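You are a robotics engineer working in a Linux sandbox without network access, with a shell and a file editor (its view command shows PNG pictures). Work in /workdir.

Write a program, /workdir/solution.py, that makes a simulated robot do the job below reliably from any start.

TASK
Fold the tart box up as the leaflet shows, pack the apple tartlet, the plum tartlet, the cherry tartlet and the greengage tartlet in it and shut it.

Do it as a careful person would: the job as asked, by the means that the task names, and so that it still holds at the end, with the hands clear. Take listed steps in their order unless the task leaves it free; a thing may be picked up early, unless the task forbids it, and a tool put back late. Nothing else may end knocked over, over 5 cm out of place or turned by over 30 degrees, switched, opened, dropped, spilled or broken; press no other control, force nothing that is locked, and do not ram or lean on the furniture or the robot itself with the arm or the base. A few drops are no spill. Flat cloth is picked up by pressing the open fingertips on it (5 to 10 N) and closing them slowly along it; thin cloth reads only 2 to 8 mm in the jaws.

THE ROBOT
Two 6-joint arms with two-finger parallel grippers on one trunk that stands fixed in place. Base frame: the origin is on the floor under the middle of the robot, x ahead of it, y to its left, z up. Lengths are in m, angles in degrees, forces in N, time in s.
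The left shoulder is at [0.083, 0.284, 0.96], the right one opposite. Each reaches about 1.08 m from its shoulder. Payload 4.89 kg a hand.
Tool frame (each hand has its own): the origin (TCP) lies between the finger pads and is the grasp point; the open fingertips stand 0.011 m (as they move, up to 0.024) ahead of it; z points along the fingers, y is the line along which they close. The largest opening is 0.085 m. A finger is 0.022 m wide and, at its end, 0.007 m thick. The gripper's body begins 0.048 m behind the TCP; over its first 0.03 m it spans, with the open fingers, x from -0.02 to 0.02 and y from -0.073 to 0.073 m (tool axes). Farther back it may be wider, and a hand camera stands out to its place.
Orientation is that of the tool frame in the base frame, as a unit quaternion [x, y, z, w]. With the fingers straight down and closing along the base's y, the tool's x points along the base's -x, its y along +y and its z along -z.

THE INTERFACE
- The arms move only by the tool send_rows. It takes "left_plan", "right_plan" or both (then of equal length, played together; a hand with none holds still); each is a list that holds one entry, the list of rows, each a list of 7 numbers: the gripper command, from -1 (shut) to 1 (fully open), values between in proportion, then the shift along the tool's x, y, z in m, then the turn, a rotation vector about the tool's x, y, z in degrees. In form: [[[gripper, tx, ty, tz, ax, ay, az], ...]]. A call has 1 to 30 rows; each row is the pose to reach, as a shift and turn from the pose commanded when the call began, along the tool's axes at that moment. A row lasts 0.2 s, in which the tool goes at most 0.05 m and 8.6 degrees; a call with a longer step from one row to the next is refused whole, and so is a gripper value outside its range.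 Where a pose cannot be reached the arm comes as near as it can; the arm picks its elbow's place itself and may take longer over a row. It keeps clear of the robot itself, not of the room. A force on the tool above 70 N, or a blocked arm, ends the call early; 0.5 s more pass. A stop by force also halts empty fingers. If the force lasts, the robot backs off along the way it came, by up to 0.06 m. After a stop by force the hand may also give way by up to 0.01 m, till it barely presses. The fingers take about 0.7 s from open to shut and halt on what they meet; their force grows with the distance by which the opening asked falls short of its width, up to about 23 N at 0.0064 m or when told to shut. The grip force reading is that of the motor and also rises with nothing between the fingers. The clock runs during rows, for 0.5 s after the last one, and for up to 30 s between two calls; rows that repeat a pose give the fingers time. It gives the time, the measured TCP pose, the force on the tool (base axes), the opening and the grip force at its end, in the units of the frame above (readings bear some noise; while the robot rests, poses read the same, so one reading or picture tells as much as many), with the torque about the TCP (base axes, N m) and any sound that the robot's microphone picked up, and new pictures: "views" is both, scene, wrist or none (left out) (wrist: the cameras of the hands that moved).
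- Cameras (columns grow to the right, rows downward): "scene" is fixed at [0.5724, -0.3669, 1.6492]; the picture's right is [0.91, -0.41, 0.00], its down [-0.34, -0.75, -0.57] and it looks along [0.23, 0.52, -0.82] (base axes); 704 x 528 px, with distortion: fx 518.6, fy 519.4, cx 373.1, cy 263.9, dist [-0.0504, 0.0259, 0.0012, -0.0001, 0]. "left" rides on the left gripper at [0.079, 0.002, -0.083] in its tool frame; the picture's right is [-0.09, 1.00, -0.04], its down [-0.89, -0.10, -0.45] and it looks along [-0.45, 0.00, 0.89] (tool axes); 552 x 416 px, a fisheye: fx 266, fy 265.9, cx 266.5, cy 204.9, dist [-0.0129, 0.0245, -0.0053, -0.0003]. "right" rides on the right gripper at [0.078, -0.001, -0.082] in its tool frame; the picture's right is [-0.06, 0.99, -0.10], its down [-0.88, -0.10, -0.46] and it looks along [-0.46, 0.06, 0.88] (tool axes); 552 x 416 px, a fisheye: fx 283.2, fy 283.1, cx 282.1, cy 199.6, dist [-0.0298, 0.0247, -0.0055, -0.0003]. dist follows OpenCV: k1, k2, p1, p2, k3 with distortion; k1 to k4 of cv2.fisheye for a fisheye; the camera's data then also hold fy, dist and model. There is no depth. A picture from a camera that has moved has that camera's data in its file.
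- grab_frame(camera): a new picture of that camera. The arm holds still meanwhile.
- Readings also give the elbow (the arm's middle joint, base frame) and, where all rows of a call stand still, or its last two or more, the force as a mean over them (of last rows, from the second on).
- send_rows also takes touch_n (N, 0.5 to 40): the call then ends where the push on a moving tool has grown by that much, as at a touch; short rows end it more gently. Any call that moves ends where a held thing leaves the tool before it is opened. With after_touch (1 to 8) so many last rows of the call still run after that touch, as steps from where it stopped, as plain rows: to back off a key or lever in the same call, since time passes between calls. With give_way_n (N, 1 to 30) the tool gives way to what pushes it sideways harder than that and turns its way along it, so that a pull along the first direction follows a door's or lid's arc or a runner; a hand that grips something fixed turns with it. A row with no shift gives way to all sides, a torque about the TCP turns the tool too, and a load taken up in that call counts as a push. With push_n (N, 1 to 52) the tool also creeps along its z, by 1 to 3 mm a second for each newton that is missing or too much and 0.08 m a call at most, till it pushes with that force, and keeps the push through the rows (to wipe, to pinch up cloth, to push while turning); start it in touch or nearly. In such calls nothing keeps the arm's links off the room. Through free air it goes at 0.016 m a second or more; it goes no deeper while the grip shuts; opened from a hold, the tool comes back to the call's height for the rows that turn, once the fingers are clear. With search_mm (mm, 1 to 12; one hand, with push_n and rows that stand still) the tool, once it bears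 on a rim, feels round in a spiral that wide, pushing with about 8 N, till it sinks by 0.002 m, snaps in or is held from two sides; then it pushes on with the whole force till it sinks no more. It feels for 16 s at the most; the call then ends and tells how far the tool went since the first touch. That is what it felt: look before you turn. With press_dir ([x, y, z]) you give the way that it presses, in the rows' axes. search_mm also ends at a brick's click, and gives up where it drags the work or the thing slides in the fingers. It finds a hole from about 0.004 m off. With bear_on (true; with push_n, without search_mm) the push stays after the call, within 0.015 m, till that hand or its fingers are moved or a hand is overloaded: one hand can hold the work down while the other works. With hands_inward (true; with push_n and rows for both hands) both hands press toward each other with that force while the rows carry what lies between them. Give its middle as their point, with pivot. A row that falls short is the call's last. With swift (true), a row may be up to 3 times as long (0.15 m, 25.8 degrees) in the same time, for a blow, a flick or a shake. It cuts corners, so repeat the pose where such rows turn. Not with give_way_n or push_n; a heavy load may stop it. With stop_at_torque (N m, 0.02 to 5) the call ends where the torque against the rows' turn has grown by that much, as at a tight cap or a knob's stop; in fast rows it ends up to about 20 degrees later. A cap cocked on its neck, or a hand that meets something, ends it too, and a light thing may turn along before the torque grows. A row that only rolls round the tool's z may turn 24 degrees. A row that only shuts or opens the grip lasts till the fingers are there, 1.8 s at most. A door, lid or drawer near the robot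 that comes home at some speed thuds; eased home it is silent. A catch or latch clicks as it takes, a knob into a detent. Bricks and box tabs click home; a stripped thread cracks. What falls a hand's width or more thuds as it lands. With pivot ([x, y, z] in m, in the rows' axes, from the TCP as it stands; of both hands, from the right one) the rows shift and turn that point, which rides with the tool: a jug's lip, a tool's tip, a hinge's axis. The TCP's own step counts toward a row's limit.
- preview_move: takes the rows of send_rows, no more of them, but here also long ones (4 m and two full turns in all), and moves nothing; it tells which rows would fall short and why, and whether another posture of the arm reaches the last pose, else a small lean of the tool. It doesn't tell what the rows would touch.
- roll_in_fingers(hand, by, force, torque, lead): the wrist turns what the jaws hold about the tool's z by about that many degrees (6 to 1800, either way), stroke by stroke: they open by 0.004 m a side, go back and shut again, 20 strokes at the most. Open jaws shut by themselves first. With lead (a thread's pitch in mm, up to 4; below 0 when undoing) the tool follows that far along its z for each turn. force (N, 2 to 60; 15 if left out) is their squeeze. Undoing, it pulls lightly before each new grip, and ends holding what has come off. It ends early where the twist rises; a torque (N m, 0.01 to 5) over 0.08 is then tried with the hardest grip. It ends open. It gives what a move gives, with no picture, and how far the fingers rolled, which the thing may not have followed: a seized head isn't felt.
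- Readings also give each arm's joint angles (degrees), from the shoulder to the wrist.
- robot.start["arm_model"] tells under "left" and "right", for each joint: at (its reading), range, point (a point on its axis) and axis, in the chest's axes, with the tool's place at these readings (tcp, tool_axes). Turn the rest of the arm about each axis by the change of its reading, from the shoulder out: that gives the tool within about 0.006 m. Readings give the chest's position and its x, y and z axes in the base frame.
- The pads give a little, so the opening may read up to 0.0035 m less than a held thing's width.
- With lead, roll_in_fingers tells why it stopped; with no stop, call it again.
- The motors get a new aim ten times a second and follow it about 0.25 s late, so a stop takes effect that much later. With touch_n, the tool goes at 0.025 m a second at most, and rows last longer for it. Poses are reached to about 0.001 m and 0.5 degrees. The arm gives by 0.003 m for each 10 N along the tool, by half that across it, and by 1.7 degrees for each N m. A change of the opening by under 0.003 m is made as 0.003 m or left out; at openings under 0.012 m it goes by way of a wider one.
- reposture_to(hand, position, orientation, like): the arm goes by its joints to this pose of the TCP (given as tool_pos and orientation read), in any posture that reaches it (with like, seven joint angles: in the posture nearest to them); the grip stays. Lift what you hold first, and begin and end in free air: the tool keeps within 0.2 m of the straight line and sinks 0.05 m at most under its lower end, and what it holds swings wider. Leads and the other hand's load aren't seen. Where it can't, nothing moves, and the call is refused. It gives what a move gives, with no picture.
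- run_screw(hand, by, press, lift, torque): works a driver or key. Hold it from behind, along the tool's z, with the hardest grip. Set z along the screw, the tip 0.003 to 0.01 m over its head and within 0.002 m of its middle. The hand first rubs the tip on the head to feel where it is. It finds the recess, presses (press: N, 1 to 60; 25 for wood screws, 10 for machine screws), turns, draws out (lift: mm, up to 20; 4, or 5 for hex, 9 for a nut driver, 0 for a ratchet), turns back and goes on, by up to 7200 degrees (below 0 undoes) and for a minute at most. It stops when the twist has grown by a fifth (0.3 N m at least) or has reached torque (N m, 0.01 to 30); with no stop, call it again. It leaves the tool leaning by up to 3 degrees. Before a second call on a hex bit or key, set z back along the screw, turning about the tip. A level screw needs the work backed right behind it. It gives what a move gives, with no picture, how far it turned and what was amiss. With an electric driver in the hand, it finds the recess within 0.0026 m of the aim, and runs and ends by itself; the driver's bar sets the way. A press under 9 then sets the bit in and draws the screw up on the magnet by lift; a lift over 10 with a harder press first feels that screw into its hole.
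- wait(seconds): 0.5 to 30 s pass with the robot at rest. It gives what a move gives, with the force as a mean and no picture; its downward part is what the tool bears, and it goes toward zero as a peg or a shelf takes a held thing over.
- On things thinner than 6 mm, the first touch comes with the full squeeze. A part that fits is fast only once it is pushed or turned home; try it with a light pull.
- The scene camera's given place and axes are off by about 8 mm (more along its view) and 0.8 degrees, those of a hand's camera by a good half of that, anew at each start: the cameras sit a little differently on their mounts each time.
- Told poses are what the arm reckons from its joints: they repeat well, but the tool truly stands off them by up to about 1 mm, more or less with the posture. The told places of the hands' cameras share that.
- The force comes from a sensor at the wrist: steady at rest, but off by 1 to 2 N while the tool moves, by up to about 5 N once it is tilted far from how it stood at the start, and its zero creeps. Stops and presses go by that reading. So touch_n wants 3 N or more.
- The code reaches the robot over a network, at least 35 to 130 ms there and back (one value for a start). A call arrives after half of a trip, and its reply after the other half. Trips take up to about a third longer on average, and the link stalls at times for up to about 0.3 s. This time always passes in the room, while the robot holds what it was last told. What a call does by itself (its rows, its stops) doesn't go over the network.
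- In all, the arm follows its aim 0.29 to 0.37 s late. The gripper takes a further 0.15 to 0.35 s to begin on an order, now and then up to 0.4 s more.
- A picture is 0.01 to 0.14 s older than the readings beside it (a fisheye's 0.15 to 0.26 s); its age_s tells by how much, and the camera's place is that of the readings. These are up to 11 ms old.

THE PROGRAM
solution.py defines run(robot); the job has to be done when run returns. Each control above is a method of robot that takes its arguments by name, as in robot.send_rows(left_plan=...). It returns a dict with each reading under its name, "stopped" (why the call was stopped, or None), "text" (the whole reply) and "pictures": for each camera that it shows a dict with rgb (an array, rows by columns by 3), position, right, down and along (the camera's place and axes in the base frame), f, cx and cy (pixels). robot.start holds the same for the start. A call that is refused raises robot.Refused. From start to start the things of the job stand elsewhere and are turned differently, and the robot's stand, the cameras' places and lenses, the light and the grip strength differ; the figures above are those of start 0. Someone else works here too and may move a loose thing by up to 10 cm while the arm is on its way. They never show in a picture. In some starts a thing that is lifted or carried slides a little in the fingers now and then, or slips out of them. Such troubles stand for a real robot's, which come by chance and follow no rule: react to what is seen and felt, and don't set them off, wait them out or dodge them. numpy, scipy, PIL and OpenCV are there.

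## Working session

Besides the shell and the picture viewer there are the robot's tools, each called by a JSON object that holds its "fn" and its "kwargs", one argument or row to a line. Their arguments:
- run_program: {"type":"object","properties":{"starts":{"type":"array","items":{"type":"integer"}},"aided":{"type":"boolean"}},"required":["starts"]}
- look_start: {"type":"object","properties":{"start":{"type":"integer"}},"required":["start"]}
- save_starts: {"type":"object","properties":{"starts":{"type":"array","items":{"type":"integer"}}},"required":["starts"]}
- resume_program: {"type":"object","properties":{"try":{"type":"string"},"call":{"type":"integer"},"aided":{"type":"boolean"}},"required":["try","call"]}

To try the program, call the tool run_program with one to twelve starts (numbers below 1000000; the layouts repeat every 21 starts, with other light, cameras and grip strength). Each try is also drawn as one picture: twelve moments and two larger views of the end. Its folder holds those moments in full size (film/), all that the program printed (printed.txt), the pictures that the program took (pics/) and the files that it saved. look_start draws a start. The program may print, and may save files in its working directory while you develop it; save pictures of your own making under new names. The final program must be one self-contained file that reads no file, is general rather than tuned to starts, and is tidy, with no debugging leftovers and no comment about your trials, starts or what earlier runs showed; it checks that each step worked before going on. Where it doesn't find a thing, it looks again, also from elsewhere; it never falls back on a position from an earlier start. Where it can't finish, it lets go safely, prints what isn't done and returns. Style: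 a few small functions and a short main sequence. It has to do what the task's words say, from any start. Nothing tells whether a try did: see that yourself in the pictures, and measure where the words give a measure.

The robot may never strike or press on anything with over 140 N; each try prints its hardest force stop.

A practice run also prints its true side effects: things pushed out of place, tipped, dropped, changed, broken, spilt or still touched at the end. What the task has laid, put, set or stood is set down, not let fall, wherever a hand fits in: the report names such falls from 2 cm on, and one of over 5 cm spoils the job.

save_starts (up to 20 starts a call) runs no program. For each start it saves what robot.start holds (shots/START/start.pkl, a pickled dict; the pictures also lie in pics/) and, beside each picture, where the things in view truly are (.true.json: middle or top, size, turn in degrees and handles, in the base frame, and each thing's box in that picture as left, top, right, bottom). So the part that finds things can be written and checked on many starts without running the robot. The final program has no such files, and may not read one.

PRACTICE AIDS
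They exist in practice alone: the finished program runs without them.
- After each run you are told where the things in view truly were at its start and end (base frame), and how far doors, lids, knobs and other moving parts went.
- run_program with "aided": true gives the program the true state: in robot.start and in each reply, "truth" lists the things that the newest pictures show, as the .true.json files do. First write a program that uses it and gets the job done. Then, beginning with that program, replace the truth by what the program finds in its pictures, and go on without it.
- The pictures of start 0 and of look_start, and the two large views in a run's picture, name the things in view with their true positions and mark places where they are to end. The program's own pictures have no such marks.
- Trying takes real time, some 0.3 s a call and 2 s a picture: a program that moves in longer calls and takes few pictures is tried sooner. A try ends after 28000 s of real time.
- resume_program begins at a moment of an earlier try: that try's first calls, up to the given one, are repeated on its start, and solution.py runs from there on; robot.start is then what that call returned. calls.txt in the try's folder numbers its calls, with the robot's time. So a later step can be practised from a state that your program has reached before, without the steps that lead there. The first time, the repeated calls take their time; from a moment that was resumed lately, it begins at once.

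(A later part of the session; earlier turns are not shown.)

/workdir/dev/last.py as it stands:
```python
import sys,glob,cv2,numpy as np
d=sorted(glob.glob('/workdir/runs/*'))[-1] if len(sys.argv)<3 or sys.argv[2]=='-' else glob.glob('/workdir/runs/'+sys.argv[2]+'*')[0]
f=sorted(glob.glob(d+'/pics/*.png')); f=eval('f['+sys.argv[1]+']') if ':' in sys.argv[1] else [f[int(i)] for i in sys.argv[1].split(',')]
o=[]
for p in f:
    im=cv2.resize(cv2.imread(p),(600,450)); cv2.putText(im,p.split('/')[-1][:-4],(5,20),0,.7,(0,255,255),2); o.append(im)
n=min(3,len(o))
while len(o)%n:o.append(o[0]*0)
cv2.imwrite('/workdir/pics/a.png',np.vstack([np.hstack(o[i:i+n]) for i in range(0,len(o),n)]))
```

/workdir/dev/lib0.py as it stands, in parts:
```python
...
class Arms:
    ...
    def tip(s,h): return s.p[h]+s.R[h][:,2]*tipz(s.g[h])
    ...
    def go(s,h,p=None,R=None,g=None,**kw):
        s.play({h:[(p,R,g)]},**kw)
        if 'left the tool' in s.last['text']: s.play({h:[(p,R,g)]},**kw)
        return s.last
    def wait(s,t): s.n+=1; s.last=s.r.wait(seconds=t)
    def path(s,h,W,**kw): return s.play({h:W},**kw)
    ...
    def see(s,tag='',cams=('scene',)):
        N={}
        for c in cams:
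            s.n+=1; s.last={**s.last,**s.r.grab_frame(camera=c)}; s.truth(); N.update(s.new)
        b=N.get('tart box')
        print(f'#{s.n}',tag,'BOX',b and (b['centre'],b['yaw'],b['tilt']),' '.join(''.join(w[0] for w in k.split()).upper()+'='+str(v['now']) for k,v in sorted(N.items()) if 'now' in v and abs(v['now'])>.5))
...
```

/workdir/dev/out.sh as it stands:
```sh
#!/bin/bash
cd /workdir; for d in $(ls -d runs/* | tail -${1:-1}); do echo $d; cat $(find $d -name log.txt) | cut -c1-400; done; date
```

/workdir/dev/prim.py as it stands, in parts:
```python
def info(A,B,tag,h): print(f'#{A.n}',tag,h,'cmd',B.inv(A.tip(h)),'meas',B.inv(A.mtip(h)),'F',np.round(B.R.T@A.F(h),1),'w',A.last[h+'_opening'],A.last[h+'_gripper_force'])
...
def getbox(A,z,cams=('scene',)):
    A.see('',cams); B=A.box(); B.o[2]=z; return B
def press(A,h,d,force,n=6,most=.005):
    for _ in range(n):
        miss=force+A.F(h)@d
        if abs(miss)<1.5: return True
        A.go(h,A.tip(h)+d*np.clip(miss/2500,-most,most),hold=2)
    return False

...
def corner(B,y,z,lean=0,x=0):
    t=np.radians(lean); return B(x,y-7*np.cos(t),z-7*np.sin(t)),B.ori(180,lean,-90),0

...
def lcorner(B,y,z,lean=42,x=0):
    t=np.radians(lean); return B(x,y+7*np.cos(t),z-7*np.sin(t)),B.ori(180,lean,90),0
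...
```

```bash
cd /workdir; bash dev/out.sh 2 | sed 's/[LR]BE=[0-9.]* //g'; python3 dev/last.py "-9,-6,-1" 025; cp pics/a.png pics/b.png;  python3 dev/last.py "-9,-6,-1"; python3 -c "
import cv2,numpy as np;cv2.imwrite('pics/a.png',np.vstack([cv2.imread('pics/b.png'),cv2.imread('pics/a.png')]))"
```

```text
runs/025_start20
#1  BOX ([0.736, 0.066, 0.738], -5.0, 0) FW=58.5 IW=13.5 LFE=88.9 LS=72.9 RFE=89.0 RS=72.8 WT=27.4
#4 r right cmd [ 45.  -55.6  53.6] meas [ 45.4 -55.6  61.6] F [-1.9 -1.1 15.9] w 0.0 60.6
#5  BOX ([0.736, 0.066, 0.738], -5.0, 0) FW=94.3 IW=28.1 LFE=113.5 LS=78.9 RFE=113.4 RS=78.9 WT=47.3
#9 take left cmd [ -0.  -49.8  57.3] meas [  0.3 -48.8  61.8] F [-0.2 -1.6  6.3] w 0.0 55.1
#11  BOX ([0.736, 0.066, 0.738], -5.0, 0) FW=93.1 IW=33.5 LFE=115.3 LS=82.0 RFE=115.2 RS=82.0 WT=52.0
#13 back right cmd [ -0.  -90.7  37.3] meas [ -0.4 -90.4  38. ] F [ 2.4  0.9 -0.1] w 0.0 51.3
#14  BOX ([0.736, 0.066, 0.738], -5.0, 0) FW=92.9 IW=33.6 LFE=115.5 LS=82.5 RFE=115.4 RS=82.5 WT=53.0
#15 roll left cmd [ -0.  -53.8  45.3] meas [  0.3 -50.3  57.1] F [-6.   4.2 22.3] w 0.0 54.6
#16  BOX ([0.736, 0.066, 0.738], -5.0, 0) FW=92.7 IW=52.2 LFE=114.0 LS=83.0 RFE=114.0 RS=83.0 WT=41.1
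#17 roll left cmd [ -0.  -54.8  37.3] meas [  0.3 -51.3  54.8] F [-12.4   5.5  35.6] w 0.0 54.9
#18  BOX ([0.736, 0.066, 0.738], -5.0, 0) FW=92.3 IW=60.1 LFE=113.2 LS=84.2 RFE=113.1 RS=84.1 WT=37.5
#19 roll left cmd [ -0.  -58.8  24.3] meas [  0.7 -52.9  52.6] F [-19.   11.4  57. ] w 0.0 54.4
#20  BOX ([0.737, 0.066, 0.738], -5.0, 0) FW=91.6 IW=69.7 LFE=111.3 LS=85.7 RFE=111.3 RS=85.7 WT=33.3
   > ['stops so far: 1, the hardest at 79 N', 'stopped in row 3 (left hand): the force on the tool passed its limit at 79 N (the readings are from after the stop); the commanded pose is now the measured one']
runs/026_start20
#1  BOX ([0.736, 0.066, 0.738], -5.0, 0) FW=48.4 IW=23.0 LFE=82.5 LS=76.3 RFE=81.9 RS=75.8 WT=1.9
#4 r right cmd [ 45.  -61.3  60.7] meas [ 45.3 -64.1  66. ] F [ 0.  -9.7 10.6] w 0.0 60.7
#5  BOX ([0.736, 0.066, 0.738], -5.0, 0) FW=91.2 IW=63.2 LFE=92.8 LS=76.8 RFE=94.7 RS=76.3 WT=9.7
#9 take left cmd [ -0.  -49.8  57.3] meas [  0.3 -49.6  61.5] F [-1.  -1.1  7.5] w 0.0 55.1
#11  BOX ([0.736, 0.066, 0.738], -5.0, 0) FW=91.0 IW=83.3 LFE=92.6 LS=78.7 RFE=94.7 RS=78.8 WT=10.3
#13 back right cmd [  0.  -90.7  37.3] meas [ -0.5 -90.4  36.7] F [ 1.8  1.  -0.3] w 0.0 50.6
#14  BOX ([0.736, 0.066, 0.738], -5.0, 0) FW=90.9 IW=85.3 LFE=92.4 LS=79.1 RFE=94.4 RS=79.3 WT=10.4
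#15 roll left cmd [ -0.  -53.8  45.3] meas [  0.2 -52.9  51.2] F [-5.   1.  11.5] w 0.0 54.9
#16  BOX ([0.736, 0.066, 0.738], -5.0, 0) FW=89.6 IW=99.1 LFE=89.5 LS=80.1 RFE=90.8 RS=81.0 WT=9.2
#17 roll left cmd [ -0.  -54.8  37.3] meas [  0.3 -54.5  45. ] F [-3.9  1.3 14.6] w 0.0 55.4
#18  BOX ([0.736, 0.066, 0.738], -5.0, 0) FW=89.9 IW=105.0 LFE=90.1 LS=81.7 RFE=90.2 RS=82.0 WT=14.1
#19 roll left cmd [ -0.  -58.8  24.3] meas [  1.9 -56.1  36.8] F [-2.9  5.4 22.6] w 0.0 61.4
#20  BOX ([0.736, 0.066, 0.738], -5.0, 0) FW=89.2 IW=108.8 LFE=89.5 LS=83.5 RFE=89.5 RS=83.6 WT=24.5
#21 roll left cmd [ -0.  -64.8  15.3] meas [  3.3 -59.2  26.6] F [ 0.1 10.8 20. ] w 0.0 54.8
#22  BOX ([0.736, 0.066, 0.738], -5.0, 0) FW=89.1 IW=111.2 LFE=89.4 LS=85.3 RFE=89.4 RS=85.3 WT=37.4
#23 roll left cmd [  0.  -70.8   9.3] meas [  2.5 -67.4  12.9] F [3.6 6.4 4.6] w 0.0 54.9
#24  BOX ([0.736, 0.063, 0.738], -5.0, 0) FW=89.6 IW=114.4 LFE=89.6 LS=87.0 RFE=89.6 RS=87.0 WT=52.0
#25 roll left cmd [  0.  -74.8   7.3] meas [  1.2 -73.3   8.6] F [0.8 3.6 1.1] w 0.0 55.0
#26  BOX ([0.736, 0.063, 0.738], -5.0, 0) FW=90.5 IW=120.5 LFE=89.9 LS=87.6 RFE=89.9 RS=87.6 WT=55.6
#27 roll left cmd [  0.  -78.8   5.3] meas [  1.6 -76.    7.1] F [0.9 6.7 2.5] w 0.0 55.3
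#28  BOX ([0.736, 0.062, 0.738], -5.0, 0) FW=90.5 IW=120.1 LFE=90.0 LS=87.7 RFE=90.0 RS=87.7 WT=59.3
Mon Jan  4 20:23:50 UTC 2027Traceback (most recent call last):
  File "/workdir/dev/last.py", line 3, in <module>
    f=sorted(glob.glob(d+'/pics/*.png')); f=eval('f['+sys.argv[1]+']') if ':' in sys.argv[1] else [f[int(i)] for i in sys.argv[1].split(',')]
                                                                                                   ~^^^^^^^^
IndexError: list index out of range
```

View /workdir/pics/a.png

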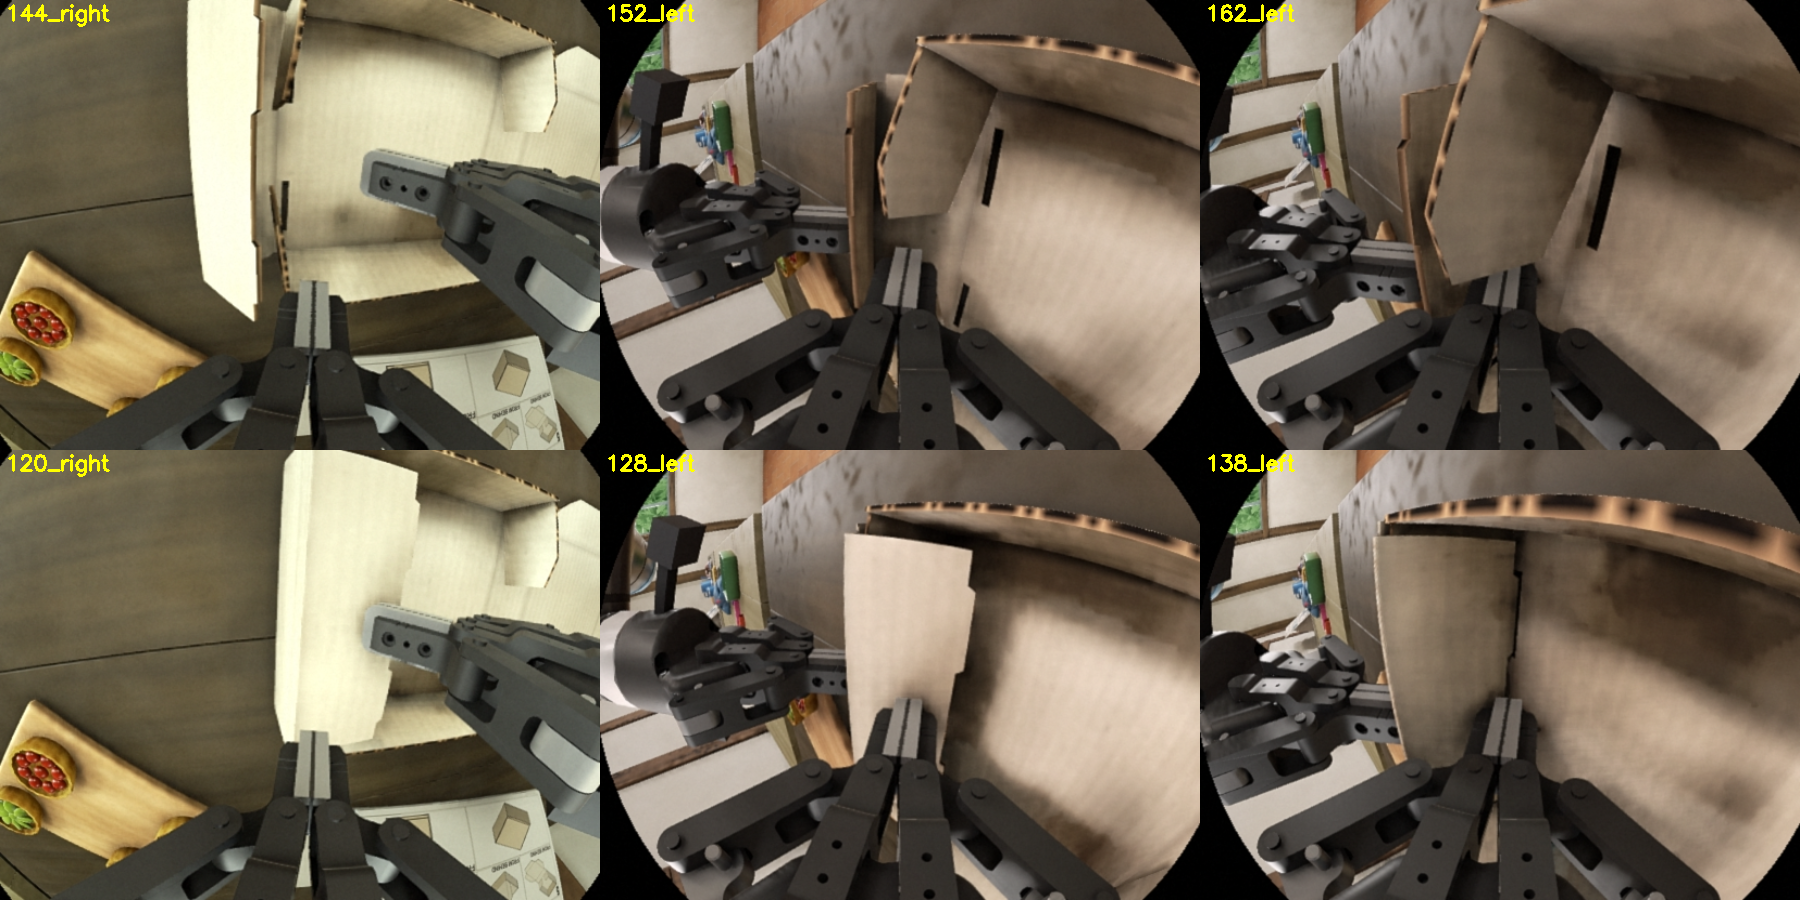

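```bash
cd /workdir && ls dev runs && cat dev/lib0.py && cat dev/prim.py && cat dev/e10.py
```

```text
dev:
cam.py
e1.py
e10.py
e2.py
e3.py
e4.py
e5.py
e6.py
e7.py
e8.py
e9.py
last.py
lib0.py
out.sh
prim.py
util.py

runs:
003_start4
004_start20
005_start20
006_start20
007_start20
008_start20
009_start20
010_start17
010_start20
011_start20
012_start20
013_start20
014_start20
015_start20
016_start20
017_start20
018_start20
019_start20
020_start20
021_start20
022_start20
023_start20
024_start20
025_start20
026_start20
import numpy as np, cv2, pickle, re
from scipy.spatial.transform import Rotation as Rot
np.set_printoptions(precision=4,suppress=True,linewidth=200)
DOWN=np.diag([-1.,1,-1])
X,Y,Z=np.eye(3)
L,Rr='left','right'
def rot(axis,deg):
    a=np.asarray(axis,float); return Rot.from_rotvec(a/np.linalg.norm(a)*np.radians(deg)).as_matrix()
def flat(deg): return np.array([np.cos(np.radians(deg)),np.sin(np.radians(deg)),0])
def ori(cam,lean=0,to=0):
    """camera toward azimuth cam; wrist leaning by lean toward azimuth to"""
    return rot(flat(to+90),lean)@rot(Z,cam-180)@DOWN
def tipz(w): return .024-.055*(1-np.sqrt(1-((w/2-.006)/.056)**2))
class Arms:
    def __init__(s,robot):
        s.r=robot; s.n=0; s.last=robot.start; s.p={}; s.R={}; s.g={}; s.T={}
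        for h in(L,Rr):
            s.sync(h); s.g[h]=s.last[h+'_opening']
            if s.g[h]<.002: s.g[h]=0
        s.truth()
    def truth(s):
        s.new={t['name'].replace('tart box ',''):t for t in s.last.get('truth',[])} if not isinstance(s.last.get('truth'),dict) else {t['name'].replace('tart box ',''):t for t in s.last['truth']['things']}
        s.T.update(s.new)
    def meas(s,h): return np.array(s.last[h+'_tool_pos']),Rot.from_quat(s.last[h+'_orientation']).as_matrix()
    def sync(s,h): s.p[h],s.R[h]=s.meas(h)
    def F(s,h): return np.array(s.last[h+'_wrist_force'])
    def tip(s,h): return s.p[h]+s.R[h][:,2]*tipz(s.g[h])
    def mtip(s,h):
        p,R=s.meas(h); return p+R[:,2]*tipz(s.g[h])
    def play(s,plans,step=.045,hold=0,**kw):
        """plans: hand -> list of (tip,R,g), equal lengths"""
        cur={h:(s.tip(h),s.R[h],s.g[h]) for h in plans}; out={h:[] for h in plans}
        for k in range(len(next(iter(plans.values())))):
            n=1; seg={}
            for h in plans:
                p0,R0,g0=cur[h]; w=tuple(plans[h][k])+(None,None); p,R,g=[c if v is None else v for v,c in zip(w[:3],cur[h])]
                p=np.array(p,float); rv=Rot.from_matrix(R0.T@R).as_rotvec(); seg[h]=(p0,R0,p,rv,g); cur[h]=(p,R,g)
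                n=int(max(n,np.ceil((np.linalg.norm(p-p0)+abs(tipz(g)-tipz(g0)))/step-1e-6),np.ceil(np.degrees(np.linalg.norm(rv))/8)))
            for h,(p0,R0,p,rv,g) in seg.items():
                for t in np.arange(1,n+1)/n:
                    R=R0@Rot.from_rotvec(rv*t).as_matrix(); out[h].append((p0+(p-p0)*t-R[:,2]*tipz(g),R,g))
        for h in out: out[h]+=[out[h][-1]]*hold
        N=len(out[h])
        for i in range(0,N,30):
            a={h+'_plan':[[[float(v) for v in(np.clip(g/.0425-1,-1,1),*(s.R[h].T@(p-s.p[h])),*Rot.from_matrix(s.R[h].T@R).as_rotvec(degrees=True))] for p,R,g in out[h][i:i+30]]] for h in out}
            k=dict(kw)
            if i+30<N: k.pop('views',None)
            s.last=s.r.send_rows(**a,**k); s.n+=1; s.truth()
            for h in out: s.p[h],s.R[h],s.g[h]=out[h][i:i+30][-1]
            extra=[l for l in s.last['text'].split('\n') if not re.match(r'(t:|left_|right_|chest|left joints allow|right joints allow)',l)]
            extra=[e[:170] for e in extra if 'as much as was asked' not in e]
            if extra: print('   >',extra)
            if 'passed its limit' in s.last['text']: raise RuntimeError('force stop')
            if s.last['stopped'] or 'short by' in s.last['text']:
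                for h in out: s.sync(h)
                break
        return s.last
    def go(s,h,p=None,R=None,g=None,**kw):
        s.play({h:[(p,R,g)]},**kw)
        if 'left the tool' in s.last['text']: s.play({h:[(p,R,g)]},**kw)
        return s.last
    def wait(s,t): s.n+=1; s.last=s.r.wait(seconds=t)
    def path(s,h,W,**kw): return s.play({h:W},**kw)
    def rep(s,tag,h=None):
        o=f"{tag} t={s.last['t']}"
        for k in([h] if h else (L,Rr)): o+=f" | {k} cmd {s.tip(k)} meas {s.mtip(k)} F {s.F(k)} w {s.last[k+'_opening']}"
        print(o)
    def see(s,tag='',cams=('scene',)):
        N={}
        for c in cams:
            s.n+=1; s.last={**s.last,**s.r.grab_frame(camera=c)}; s.truth(); N.update(s.new)
        b=N.get('tart box')
        print(f'#{s.n}',tag,'BOX',b and (b['centre'],b['yaw'],b['tilt']),' '.join(''.join(w[0] for w in k.split()).upper()+'='+str(v['now']) for k,v in sorted(N.items()) if 'now' in v and abs(v['now'])>.5))
    def box(s):
        b=s.T['tart box']; P=[];Q=[]
        for n,q in {'right side':(.079,0),'left side':(-.079,0),'back wall':(0,.084),'front wall':(0,-.084),'lid':(0,.135),'lid flap':(0,.293),'inner wall':(0,-.142),'wall top':(0,-.135),'left lid wing':(-.0746,.2144),'right lid wing':(.0746,.2144)}.items():
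            if n in s.new and abs(s.new[n]['pivot'][2]-b['centre'][2])<.0015: P.append(s.new[n]['pivot'][:2]);Q.append(q)
        P=np.array(P+[b['centre'][:2]])@[1,1j];Q=np.array(Q+[(0,0)])@[1,1j]
        r=np.sum((P-P.mean())*np.conj(Q-Q.mean())); r/=abs(r); o=P.mean()-r*Q.mean()
        return Box(np.array([o.real,o.imag,b['centre'][2]-.0015]),np.degrees(np.angle(r)))
class Box:
    def __init__(s,o,yaw): s.o=o; s.yaw=yaw; s.R=rot(Z,yaw)
    def __call__(s,x,y,z): return s.o+s.R@np.array([x,y,z])/1000
    def inv(s,p): return np.round(s.R.T@(p-s.o)*1000,1)
    def ori(s,cam,lean=0,to=0): return s.R@ori(cam,lean,to)

import builtins
_LOG=open('log.txt','w')
def print(*a): builtins.print(*a,file=_LOG,flush=True)
def info(A,B,tag,h): print(f'#{A.n}',tag,h,'cmd',B.inv(A.tip(h)),'meas',B.inv(A.mtip(h)),'F',np.round(B.R.T@A.F(h),1),'w',A.last[h+'_opening'],A.last[h+'_gripper_force'])
def low(R,g): return abs(R[2,0])*.011+abs(R[2,1])*(g/2+.007)
def hold(A,B,h,x,y,R,z=3,force=38,g=0):
    p=B(x,y,z)+Z*low(R,g)
    A.go(h,p+Z*.09,R,g); A.go(h,p+Z*.008); A.go(h,p-Z*.002,step=.005); A.go(h,hold=8,push_n=force,bear_on=True,press_dir=[float(v) for v in -R[2]]); A.sync(h); info(A,B,'hold',h)
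def free(A,h,dz=.06):
    A.go(h,A.tip(h)+Z*dz,hold=2); A.sync(h)
def lift(A,B,h,hinge,az,length,cam,upto=55,N=17,roll=12,dbg=False):
    u=B.R@flat(az); o=B(*hinge,0); R=B.ori(cam)
    p=o+u*(length+7+4)/1000
    A.go(h,p+Z*.07,R,0); A.go(h,p+Z*.004,hold=2); A.sync(h); A.go(h,p-Z*.001,hold=2)
    press(A,h,-Z,4); A.go(h,A.tip(h)-u*.010,step=.004,hold=2)
    press(A,h,-u,N+2); info(A,B,'edge',h)
    c=A.tip(h)-u*.007; o=A.mtip(h)-u*(length+7)/1000; r=(c-o)@u; W=[]
    for a in np.arange(0,upto+1,5):
        t=np.radians(a); l=min(roll,a*.5)
        W.append((o+r*(u*np.cos(t)+Z*np.sin(t))+.007*(u*np.cos(np.radians(l))-Z*np.sin(np.radians(l))),B.ori(cam,l,az)))
    A.path(h,W,hold=5); info(A,B,'lifted',h)
    if dbg: A.see()
    if np.linalg.norm(A.F(h))<3: raise RuntimeError('lift failed')
    A.go(h,A.tip(h)+u*.03+Z*.01)
def over(A,B,h,hinge,az,length,cam,a0,a1,wait=5):
    u=B.R@flat(az); o=B(*hinge,1.5)
    def at(a):
        t=np.radians(a)
        if a<=90: x,z=length*np.cos(t)+1.5*np.sin(t)-4*np.clip((70-a)/30,0,1),max(length*np.sin(t)-8,2)
        else: x,z=(length-8)*np.cos(t)+1.5*np.sin(t),(length-8)*np.sin(t)-1.5*np.cos(t)
        return o+(u*(x+7)+Z*z)/1000,B.ori(cam,10*np.clip((90-a)/40,0,1),az)
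    s,R=at(a0); s=s+u*((length+14)/1000-(s-o)@u)
    A.go(h,s+Z*.04,R,0); A.go(h,s)
    A.path(h,[at(a) for a in np.linspace(a0,a1,int((a1-a0)/8)+2)],step=.008,hold=2); A.wait(wait); info(A,B,'over',h)
    A.path(h,[at(a) for a in np.linspace(a1,a1*.55,5)]+[(at(a1*.55)[0]+Z*.05,)])
def ear(A,B,h,sx,sy,R,a1=145,z=14,r=42,wait=5):
    def at(a):
        t=np.radians(a); d=np.array([-sx*np.sin(t),sy*np.cos(t),0]); n=np.array([sx*np.cos(t),sy*np.sin(t),0])
        nb=B.R@n; off=11*abs(nb@R[:,0])+9*abs(nb@R[:,1])+1.5
        return B(*(np.array([sx*81,sy*80.7,z])+d*r+n*off))
    A.go(h,at(-15)+Z*.07,R,0); A.go(h,at(-15))
    A.path(h,[(at(a),) for a in np.linspace(-15,a1,14)],hold=2); A.wait(wait); info(A,B,'ear',h)
    A.path(h,[(at(a),) for a in np.linspace(a1,65,5)]+[(at(65)+Z*.07,)])
def getbox(A,z,cams=('scene',)):
    A.see('',cams); B=A.box(); B.o[2]=z; return B
def press(A,h,d,force,n=6,most=.005):
    for _ in range(n):
        miss=force+A.F(h)@d
        if abs(miss)<1.5: return True
        A.go(h,A.tip(h)+d*np.clip(miss/2500,-most,most),hold=2)
    return False

def jaw(B,y,z,w,lean=0,x=0,cam=180):
    """inner (+y) finger's pad corner at y,z"""
    t=np.radians(lean); return B(x,y-w/2*np.cos(t),z-w/2*np.sin(t)),B.ori(cam,lean,-90),w/1000
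def corner(B,y,z,lean=0,x=0):
    t=np.radians(lean); return B(x,y-7*np.cos(t),z-7*np.sin(t)),B.ori(180,lean,-90),0

def dv(a): return np.array([-np.cos(np.radians(a)),np.sin(np.radians(a))])
def chain(fw,wt,iw,s): return np.array([-84,1.5])+51*dv(fw)+7*dv(fw+wt)+s*dv(fw+wt+iw)
def front_up(A,B,h,dbg=False):
    A.go(h,*corner(B,-200,40,12)); A.go(h,*corner(B,-200,4,12))
    def at(a,r): return corner(B,*(np.array([-84,1.5])+r*dv(a)),15)
    S=[[corner(B,-184,4,12),at(5,99),at(15,97)]+[at(a,96) for a in(25,35,45,55,65,75,85)],
       [corner(B,*chain(78,15,22,30),15),corner(B,*chain(92,15,22,15),15)],
       [corner(B,*chain(92,40,22,15),10)],[corner(B,*chain(92,55,22,22),5),corner(B,-42,54)],[corner(B,-42,38)]]
    for W in S:
        A.path(h,W,step=.008,hold=2); info(A,B,'o',h)
        if dbg: A.see('',(h,))
    A.wait(4); A.path(h,[corner(B,-45,70),corner(B,-80,115)]); A.see('rel',(h,))
def roll(A,B,h,dbg=False):
    def jaws(y,z,w,lean):
        t=np.radians(lean); return B(0,y+w/2*np.cos(t),z+w/2*np.sin(t)),B.ori(180,lean,-90),w/1000
    A.go(h,*jaws(-150,90,85,50)); A.go(h,*jaws(-135,48,85,50))
    S=[[jaws(-110,42,85,50),jaws(-86,36,85,45)],[jaws(-86,18,85,35)]]
    K=np.array([(85,18,35),(65,18,35),(55,18,25),(40,14,10),(25,8,0),(14,7,0)])[::-1]
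    for ws in((81,77,73,69,65,61),(57,53,49),(45,41,37,33),(29,25,21,17,13)):
        S.append([jaws(-86,np.interp(w,K[:,0],K[:,1]),w,np.interp(w,K[:,0],K[:,2])) for w in ws for _ in(0,1)])
    for W in S:
        A.path(h,W,step=.008,hold=2); info(A,B,'r',h)
        if dbg: A.see('',(h,))
    A.go(h,B(0,-80.5,7),g=0,hold=6); info(A,B,'pinch',h); A.see('',(h,))
    A.go(h,g=.03,hold=3); A.go(h,B(0,-82,90)); A.see('rel',('scene',h))
def lcorner(B,y,z,lean=42,x=0):
    t=np.radians(lean); return B(x,y+7*np.cos(t),z-7*np.sin(t)),B.ori(180,lean,90),0
def roll2(A,B,dbg=True):
    free(A,L,.08)
    A.go(L,*lcorner(B,-20,90)); A.go(L,*lcorner(B,-55,80)); A.go(L,*lcorner(B,-55,62),step=.006); info(A,B,'take',L)
    A.go(Rr,A.tip(Rr)+B.R@[0,-.02,.03]); A.see('',(Rr,))
    A.path(Rr,[corner(B,-125,75,42),corner(B,-115,42,42)]); A.go(Rr,*corner(B,-85.5,42,42),step=.008); info(A,B,'back',Rr); A.see('',(Rr,))
    for y,z in((-59,50),(-60,42),(-64,29),(-70,20),(-76,14),(-80,12),(-84,10)):
        A.go(L,*lcorner(B,y,z),step=.004,hold=2); info(A,B,'roll',L); A.see('',(L,))
def onwall(B,fw,wt,iw,s,lean,x=0):
    """closed tip pressing the inner wall's outer face, its front corner over s"""
    a=fw+wt+iw; n=dv(a-90); p=chain(fw,wt,iw,s)+n*(1.5+14*max(0,np.sin(np.radians(a+lean-180))))
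    return corner(B,*p,lean,x)
def run(robot):
    A=Arms(robot); z=.737; B=getbox(A,z); h=Rr
    wt=A.T['wall top']['now']>15
    A.go(h,*corner(B,-150,120,15,45)); A.go(h,*corner(B,-140,72,15,45))
    K=((58,27,10),(75,35,18),(87,45,22),(87,65,25),(87,80,25)) if wt else ((48,2,20),(65,4,40),(85,6,60),(88,7,76),(88,7,92))
    A.path(h,[onwall(B,*k,30,15,45) for k in K],step=.01,hold=2); info(A,B,'r',h); A.see('',(h,))
    roll2(A,B)
```

```bash
cd /workdir && cat dev/out.sh dev/last.py dev/cam.py dev/util.py && cat runs/026_start20/log.txt && tail -30 runs/026_start20/calls.txt && sed -n '/^def front_up/,$p' runs/018_start20/solution.py
```

```text
#!/bin/bash
cd /workdir; for d in $(ls -d runs/* | tail -${1:-1}); do echo $d; cat $(find $d -name log.txt) | cut -c1-400; done; date
import sys,glob,cv2,numpy as np
d=sorted(glob.glob('/workdir/runs/*'))[-1] if len(sys.argv)<3 or sys.argv[2]=='-' else glob.glob('/workdir/runs/'+sys.argv[2]+'*')[0]
f=sorted(glob.glob(d+'/pics/*.png')); f=eval('f['+sys.argv[1]+']') if ':' in sys.argv[1] else [f[int(i)] for i in sys.argv[1].split(',')]
o=[]
for p in f:
    im=cv2.resize(cv2.imread(p),(600,450)); cv2.putText(im,p.split('/')[-1][:-4],(5,20),0,.7,(0,255,255),2); o.append(im)
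n=min(3,len(o))
while len(o)%n:o.append(o[0]*0)
cv2.imwrite('/workdir/pics/a.png',np.vstack([np.hstack(o[i:i+n]) for i in range(0,len(o),n)]))
import numpy as np, cv2
def cam_R(c): return np.array([c['right'],c['down'],c['along']],float)
def cam_K(c): return np.array([[c['f'],0,c['cx']],[0,c.get('fy',c['f']),c['cy']],[0,0,1.]])
def project(c,P):
    P=np.asarray(P,float); sh=P.shape[:-1]
    q=(P.reshape(-1,3)-np.asarray(c['position']))@cam_R(c).T
    d=np.asarray(c.get('dist',np.zeros(5)),float)
    if c.get('model')=='fisheye':
        r=np.hypot(q[:,0],q[:,1])+1e-12; t=np.arctan2(r,q[:,2])
        td=t*(1+d[0]*t**2+d[1]*t**4+d[2]*t**6+d[3]*t**8)
        x,y=q[:,0]*td/r,q[:,1]*td/r
    else:
        a,b=q[:,0]/q[:,2],q[:,1]/q[:,2]; r2=a*a+b*b
        k=1+d[0]*r2+d[1]*r2**2+d[4]*r2**3
        x=a*k+2*d[2]*a*b+d[3]*(r2+2*a*a); y=b*k+d[2]*(r2+2*b*b)+2*d[3]*a*b
    return np.stack([c['f']*x+c['cx'],c.get('fy',c['f'])*y+c['cy']],-1).reshape(*sh,2)
def rays(c,uv):
    uv=np.asarray(uv,float).reshape(-1,1,2); d=np.asarray(c['dist'],float)
    n=(cv2.fisheye.undistortPoints(uv,cam_K(c),d) if c['model']=='fisheye' else cv2.undistortPoints(uv,cam_K(c),d))[:,0]
    r=np.c_[n,np.ones(len(n))]@cam_R(c)
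    return r/np.linalg.norm(r,axis=1,keepdims=True)
def on_plane(c,uv,z):
    r=rays(c,uv); p=np.asarray(c['position'])
    return p+r*((z-p[2])/r[:,2])[:,None]
import json,numpy as np,cv2,sys
sys.path.insert(0,'/workdir/dev')
from cam import *
def load(path):
    c=json.load(open(path.replace('.png','.json')))
    c={k:(np.array(v) if isinstance(v,list) else v) for k,v in c.items()}
    c['rgb']=cv2.imread(path)[:,:,::-1].copy(); return c
def ortho(c,o,u,v,ur,vr,res):
    U,V=np.meshgrid(np.arange(*ur,res),np.arange(*vr,res))
    P=np.asarray(o)+U[...,None]*np.asarray(u)+V[...,None]*np.asarray(v)
    m=project(c,P).astype(np.float32)
    return cv2.remap(c['rgb'],m[...,0],m[...,1],cv2.INTER_CUBIC)
#1  BOX ([0.736, 0.066, 0.738], -5.0, 0) FW=48.4 IW=23.0 LBE=84.5 LFE=82.5 LS=76.3 RBE=81.4 RFE=81.9 RS=75.8 WT=1.9
#4 r right cmd [ 45.  -61.3  60.7] meas [ 45.3 -64.1  66. ] F [ 0.  -9.7 10.6] w 0.0 60.7
#5  BOX ([0.736, 0.066, 0.738], -5.0, 0) FW=91.2 IW=63.2 LBE=84.5 LFE=92.8 LS=76.8 RBE=81.4 RFE=94.7 RS=76.3 WT=9.7
#9 take left cmd [ -0.  -49.8  57.3] meas [  0.3 -49.6  61.5] F [-1.  -1.1  7.5] w 0.0 55.1
#11  BOX ([0.736, 0.066, 0.738], -5.0, 0) FW=91.0 IW=83.3 LBE=84.5 LFE=92.6 LS=78.7 RBE=81.4 RFE=94.7 RS=78.8 WT=10.3
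#13 back right cmd [  0.  -90.7  37.3] meas [ -0.5 -90.4  36.7] F [ 1.8  1.  -0.3] w 0.0 50.6
#14  BOX ([0.736, 0.066, 0.738], -5.0, 0) FW=90.9 IW=85.3 LBE=84.5 LFE=92.4 LS=79.1 RBE=81.4 RFE=94.4 RS=79.3 WT=10.4
#15 roll left cmd [ -0.  -53.8  45.3] meas [  0.2 -52.9  51.2] F [-5.   1.  11.5] w 0.0 54.9
#16  BOX ([0.736, 0.066, 0.738], -5.0, 0) FW=89.6 IW=99.1 LBE=84.5 LFE=89.5 LS=80.1 RBE=81.4 RFE=90.8 RS=81.0 WT=9.2
#17 roll left cmd [ -0.  -54.8  37.3] meas [  0.3 -54.5  45. ] F [-3.9  1.3 14.6] w 0.0 55.4
#18  BOX ([0.736, 0.066, 0.738], -5.0, 0) FW=89.9 IW=105.0 LBE=84.5 LFE=90.1 LS=81.7 RBE=81.4 RFE=90.2 RS=82.0 WT=14.1
#19 roll left cmd [ -0.  -58.8  24.3] meas [  1.9 -56.1  36.8] F [-2.9  5.4 22.6] w 0.0 61.4
#20  BOX ([0.736, 0.066, 0.738], -5.0, 0) FW=89.2 IW=108.8 LBE=84.4 LFE=89.5 LS=83.5 RBE=81.4 RFE=89.5 RS=83.6 WT=24.5
#21 roll left cmd [ -0.  -64.8  15.3] meas [  3.3 -59.2  26.6] F [ 0.1 10.8 20. ] w 0.0 54.8
#22  BOX ([0.736, 0.066, 0.738], -5.0, 0) FW=89.1 IW=111.2 LBE=84.4 LFE=89.4 LS=85.3 RBE=81.4 RFE=89.4 RS=85.3 WT=37.4
#23 roll left cmd [  0.  -70.8   9.3] meas [  2.5 -67.4  12.9] F [3.6 6.4 4.6] w 0.0 54.9
#24  BOX ([0.736, 0.063, 0.738], -5.0, 0) FW=89.6 IW=114.4 LBE=84.4 LFE=89.6 LS=87.0 RBE=81.4 RFE=89.6 RS=87.0 WT=52.0
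#25 roll left cmd [  0.  -74.8   7.3] meas [  1.2 -73.3   8.6] F [0.8 3.6 1.1] w 0.0 55.0
#26  BOX ([0.736, 0.063, 0.738], -5.0, 0) FW=90.5 IW=120.5 LBE=84.4 LFE=89.9 LS=87.6 RBE=81.4 RFE=89.9 RS=87.6 WT=55.6
#27 roll left cmd [  0.  -78.8   5.3] meas [  1.6 -76.    7.1] F [0.9 6.7 2.5] w 0.0 55.3
#28  BOX ([0.736, 0.062, 0.738], -5.0, 0) FW=90.5 IW=120.1 LBE=84.4 LFE=90.0 LS=87.7 RBE=81.4 RFE=90.0 RS=87.7 WT=59.3
81 171.8 s send_rows
82 171.8 s grab_frame
83 171.9 s grab_frame
84 174.5 s send_rows
85 175.6 s send_rows
86 179.0 s send_rows
87 179.1 s grab_frame
88 180.6 s send_rows
89 183.7 s send_rows
90 184.6 s send_rows
91 185.9 s send_rows
92 187.7 s send_rows
93 187.7 s grab_frame
94 189.4 s send_rows
95 190.9 s send_rows
96 190.9 s grab_frame
97 192.8 s send_rows
98 192.8 s grab_frame
99 194.5 s send_rows
100 194.6 s grab_frame
101 196.4 s send_rows
102 196.5 s grab_frame
103 198.2 s send_rows
104 198.2 s grab_frame
105 199.9 s send_rows
106 199.9 s grab_frame
107 201.4 s send_rows
108 201.4 s grab_frame
109 202.9 s send_rows
110 203.0 s grab_frame
def front_up(A,B,h):
    R=B.ori(180)
    A.go(h,B(0,-162,70),R,.07); A.go(h,B(0,-162,6))
    A.path(h,[(B(0,-150,6),),(B(0,-135,16),),(B(0,-122,22),)],step=.004); info(A,B,'pushed',h)
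    A.go(h,B(0,-142,22),g=0,step=.004,hold=3); info(A,B,'pinched',h); A.see()
    W=[]
    for a in np.arange(0,96,5):
        t=np.radians(a); s=np.radians((a+90)/2); W.append((B(0,-84-51*np.cos(t)-7*np.cos(s),22+51*np.sin(t)+7*np.sin(s)-2),))
    A.path(h,W,hold=10); info(A,B,'raised',h); A.see()
    A.go(h,g=.06,hold=2); A.go(h,B(0,-110,125)); A.see('rel')
def roll(A,B,h):
    A.go(h,*jaw(B,-140,125,50,20)); A.go(h,*jaw(B,-140,80,50,20))
    A.path(h,[jaw(B,y,z,50,20) for y,z in((-86,85),(-60,80),(-42,65))],step=.01,hold=2); info(A,B,'fwd',h); A.see('',('scene',h))
    A.path(h,[jaw(B,-42,45,50,15),jaw(B,-42,25,50,5),jaw(B,-42,10,50,0)],step=.006,hold=2); info(A,B,'down',h); A.see('',('scene',h))
    for w in(40,30,20,12,0):
        A.go(h,*jaw(B,-86+max(w,5.5),8,w),hold=3); info(A,B,'close',h)
    A.see('',('scene',h))
    A.go(h,g=.03,hold=3); A.go(h,B(0,-82,90)); A.see('rel',('scene',h))
def run(robot):
    A=Arms(robot); B=A.box(); z=B.o[2]=.737
    A.go(L,B(0,150,150))
    hold(A,B,Rr,0,-45,B.ori(180,30,-90))
    for sx in(1,-1):
        az=0 if sx>0 else 180
        lift(A,B,L,(79*sx,35),az,51,90)
        over(A,B,L,(79*sx,35),az,51,90,15,140); A.see('rel')
    for sx in(1,-1):
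        ear(A,B,L,sx,1,B.ori(90,5,90))
    A.go(L,B(0,150,150)); free(A,Rr,.1); A.go(Rr,B(0,-150,100))
    B=getbox(A,z)
    hold(A,B,L,0,42,B.ori(90,22,90))
    for sx in(1,-1):
        ear(A,B,Rr,sx,-1,B.ori(270,12,-90))
    B=getbox(A,z)
    lift(A,B,Rr,(0,-142),-90,48.5,180,upto=70,N=10,dbg=True); A.see('rel')
    front_up(A,B,Rr)
    roll(A,B,Rr)
```

```bash
cd /workdir && cat > dev/e11.py <<'E'
def run(robot):
    A=Arms(robot); z=.737; B=getbox(A,z,('scene',L)); h=Rr
    A.path(h,[corner(B,-100,45,42),corner(B,-100,75,30),corner(B,-76,75,20)])
    A.go(h,*corner(B,-76,62,20),hold=2); info(A,B,'r',h); info(A,B,'l',L)
    for f in(4,8,14,22):
        press(A,h,-Z,f); info(A,B,'r',h); info(A,B,'l',L); A.see('',(L,))
    A.go(h,A.tip(h)+Z*.05); A.see('',(L,))
    A.go(L,*lcorner(B,-30,30)); A.wait(3); A.see('',(L,'scene'))
E
cat dev/lib0.py dev/prim.py dev/e11.py > solution.py
```

```text
(no output)
```

{"fn": "resume_program", "kwargs": {
  "try": "026_start20",
  "call": 110,
  "aided": true
}}

```text
start 20: the program ran to its end; ended at 234 s after 31 calls; force stops 0; side effects: the hand isn't clear of tart box; picture: runs/027_start20/film.png
truly, at the start (base frame, m): tart box middle [0.731, 0.065, 0.738], turned -4.0 degrees; apple tartlet middle [0.937, -0.122, 0.759], turned -64.0 degrees; tart box inside top [0.731, 0.067, 0.74], turned -4.0 degrees; plum tartlet middle [0.986, -0.196, 0.759], turned -150.0 degrees; cherry tartlet middle [0.833, -0.217, 0.759], turned 175.0 degrees; greengage tartlet middle [0.887, -0.286, 0.759], turned -118.0 degrees; tart box left back ear middle [0.634, 0.181, 0.738], turned to 0.0 degrees (shut 90.0, open 0.0); tart box left side middle [0.627, 0.072, 0.738], turned to -0.0 degrees (shut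 90.0, open 0.0); tart box left lid wing middle [0.651, 0.289, 0.738], turned to 0.0 degrees (shut 90.0, open 0.0); tart box left front ear middle [0.619, -0.038, 0.738], turned to -0.0 degrees (shut 90.0, open 0.0); tart box back wall middle [0.738, 0.175, 0.738], turned to -0.0 degrees (shut 90.0, open 0.0); tart box lid middle [0.745, 0.279, 0.738], turned to 0.0 degrees (shut 90.0, open 0.0); tart box front wall middle [0.724, -0.044, 0.738], turned to -0.0 degrees (shut 90.0, open 0.0); pastry board middle [0.908, -0.204, 0.743], turned 130.0 degrees; tart box inner wall middle [0.72, -0.102, 0.738], turned to 0.0 degrees (shut 90.0, open 0.0); tart box wall top middle [0.722, -0.073, 0.738], turned to -0.0 degrees (shut 90.0, open 0.0)
truly, at the end (base frame, m): tart box middle [0.735, 0.042, 0.739], turned -6.0 degrees; apple tartlet middle [0.937, -0.122, 0.759], turned -64.0 degrees; tart box inside top [0.735, 0.043, 0.74], turned -6.0 degrees; plum tartlet middle [0.986, -0.196, 0.759], turned -150.0 degrees; cherry tartlet middle [0.833, -0.217, 0.759], turned 175.0 degrees; greengage tartlet middle [0.887, -0.286, 0.759], turned -118.0 degrees; tart box inner wall middle [0.725, -0.053, 0.798], turned to 69.7 degrees (shut 90.0, open 0.0); tart box wall top middle [0.723, -0.074, 0.782], turned to 29.0 degrees (shut 90.0, open 0.0); tart box left side middle [0.651, 0.05, 0.764], turned to 78.7 degrees (shut 90.0, open 0.0); tart box front wall middle [0.725, -0.058, 0.759], turned to 51.7 degrees (shut 90.0, open 0.0); tart box right side middle [0.818, 0.033, 0.764], turned to 79.1 degrees (shut 90.0, open 0.0); tart box right front ear middle [0.781, -0.048, 0.769], turned to 82.0 degrees (shut 90.0, open 0.0); tart box left front ear middle [0.671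, -0.037, 0.769], turned to 82.6 degrees (shut 90.0, open 0.0); tart box left back ear middle [0.688, 0.131, 0.769], turned to 84.1 degrees (shut 90.0, open 0.0); tart box right back ear middle [0.8, 0.121, 0.769], turned to 81.1 degrees (shut 90.0, open 0.0); tart box back wall middle [0.746, 0.151, 0.739], turned to 0.1 degrees (shut 90.0, open 0.0)
truly, parts that move: tart box left back ear turns from 90 (shut) to 0 (open) degrees: 0 at the start, 0 to 84.5 on the way, 84.1 at the end; tart box left side turns from 90 (shut) to 0 (open) degrees: -0 at the start, -0 to 87.8 on the way, 78.7 at the end; tart box left lid wing turns from 90 (shut) to 0 (open) degrees: 0 at the start, 0 to 0 on the way, 0 at the end; tart box left front ear turns from 90 (shut) to 0 (open) degrees: -0 at the start, -0 to 93.5 on the way, 82.6 at the end; tart box back wall turns from 90 (shut) to 0 (open) degrees: -0 at the start, -2.3 to 0.1 on the way, 0.1 at the end; tart box lid turns from 90 (shut) to 0 (open) degrees: 0 at the start, 0 to 0 on the way, 0 at the end; tart box front wall turns from 90 (shut) to 0 (open) degrees: -0 at the start, -0 to 91.2 on the way, 51.7 at the end; tart box inner wall turns from 90 (shut) to 0 (open) degrees: 0 at the start, 0 to 120.5 on the way, 69.7 at the end
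```

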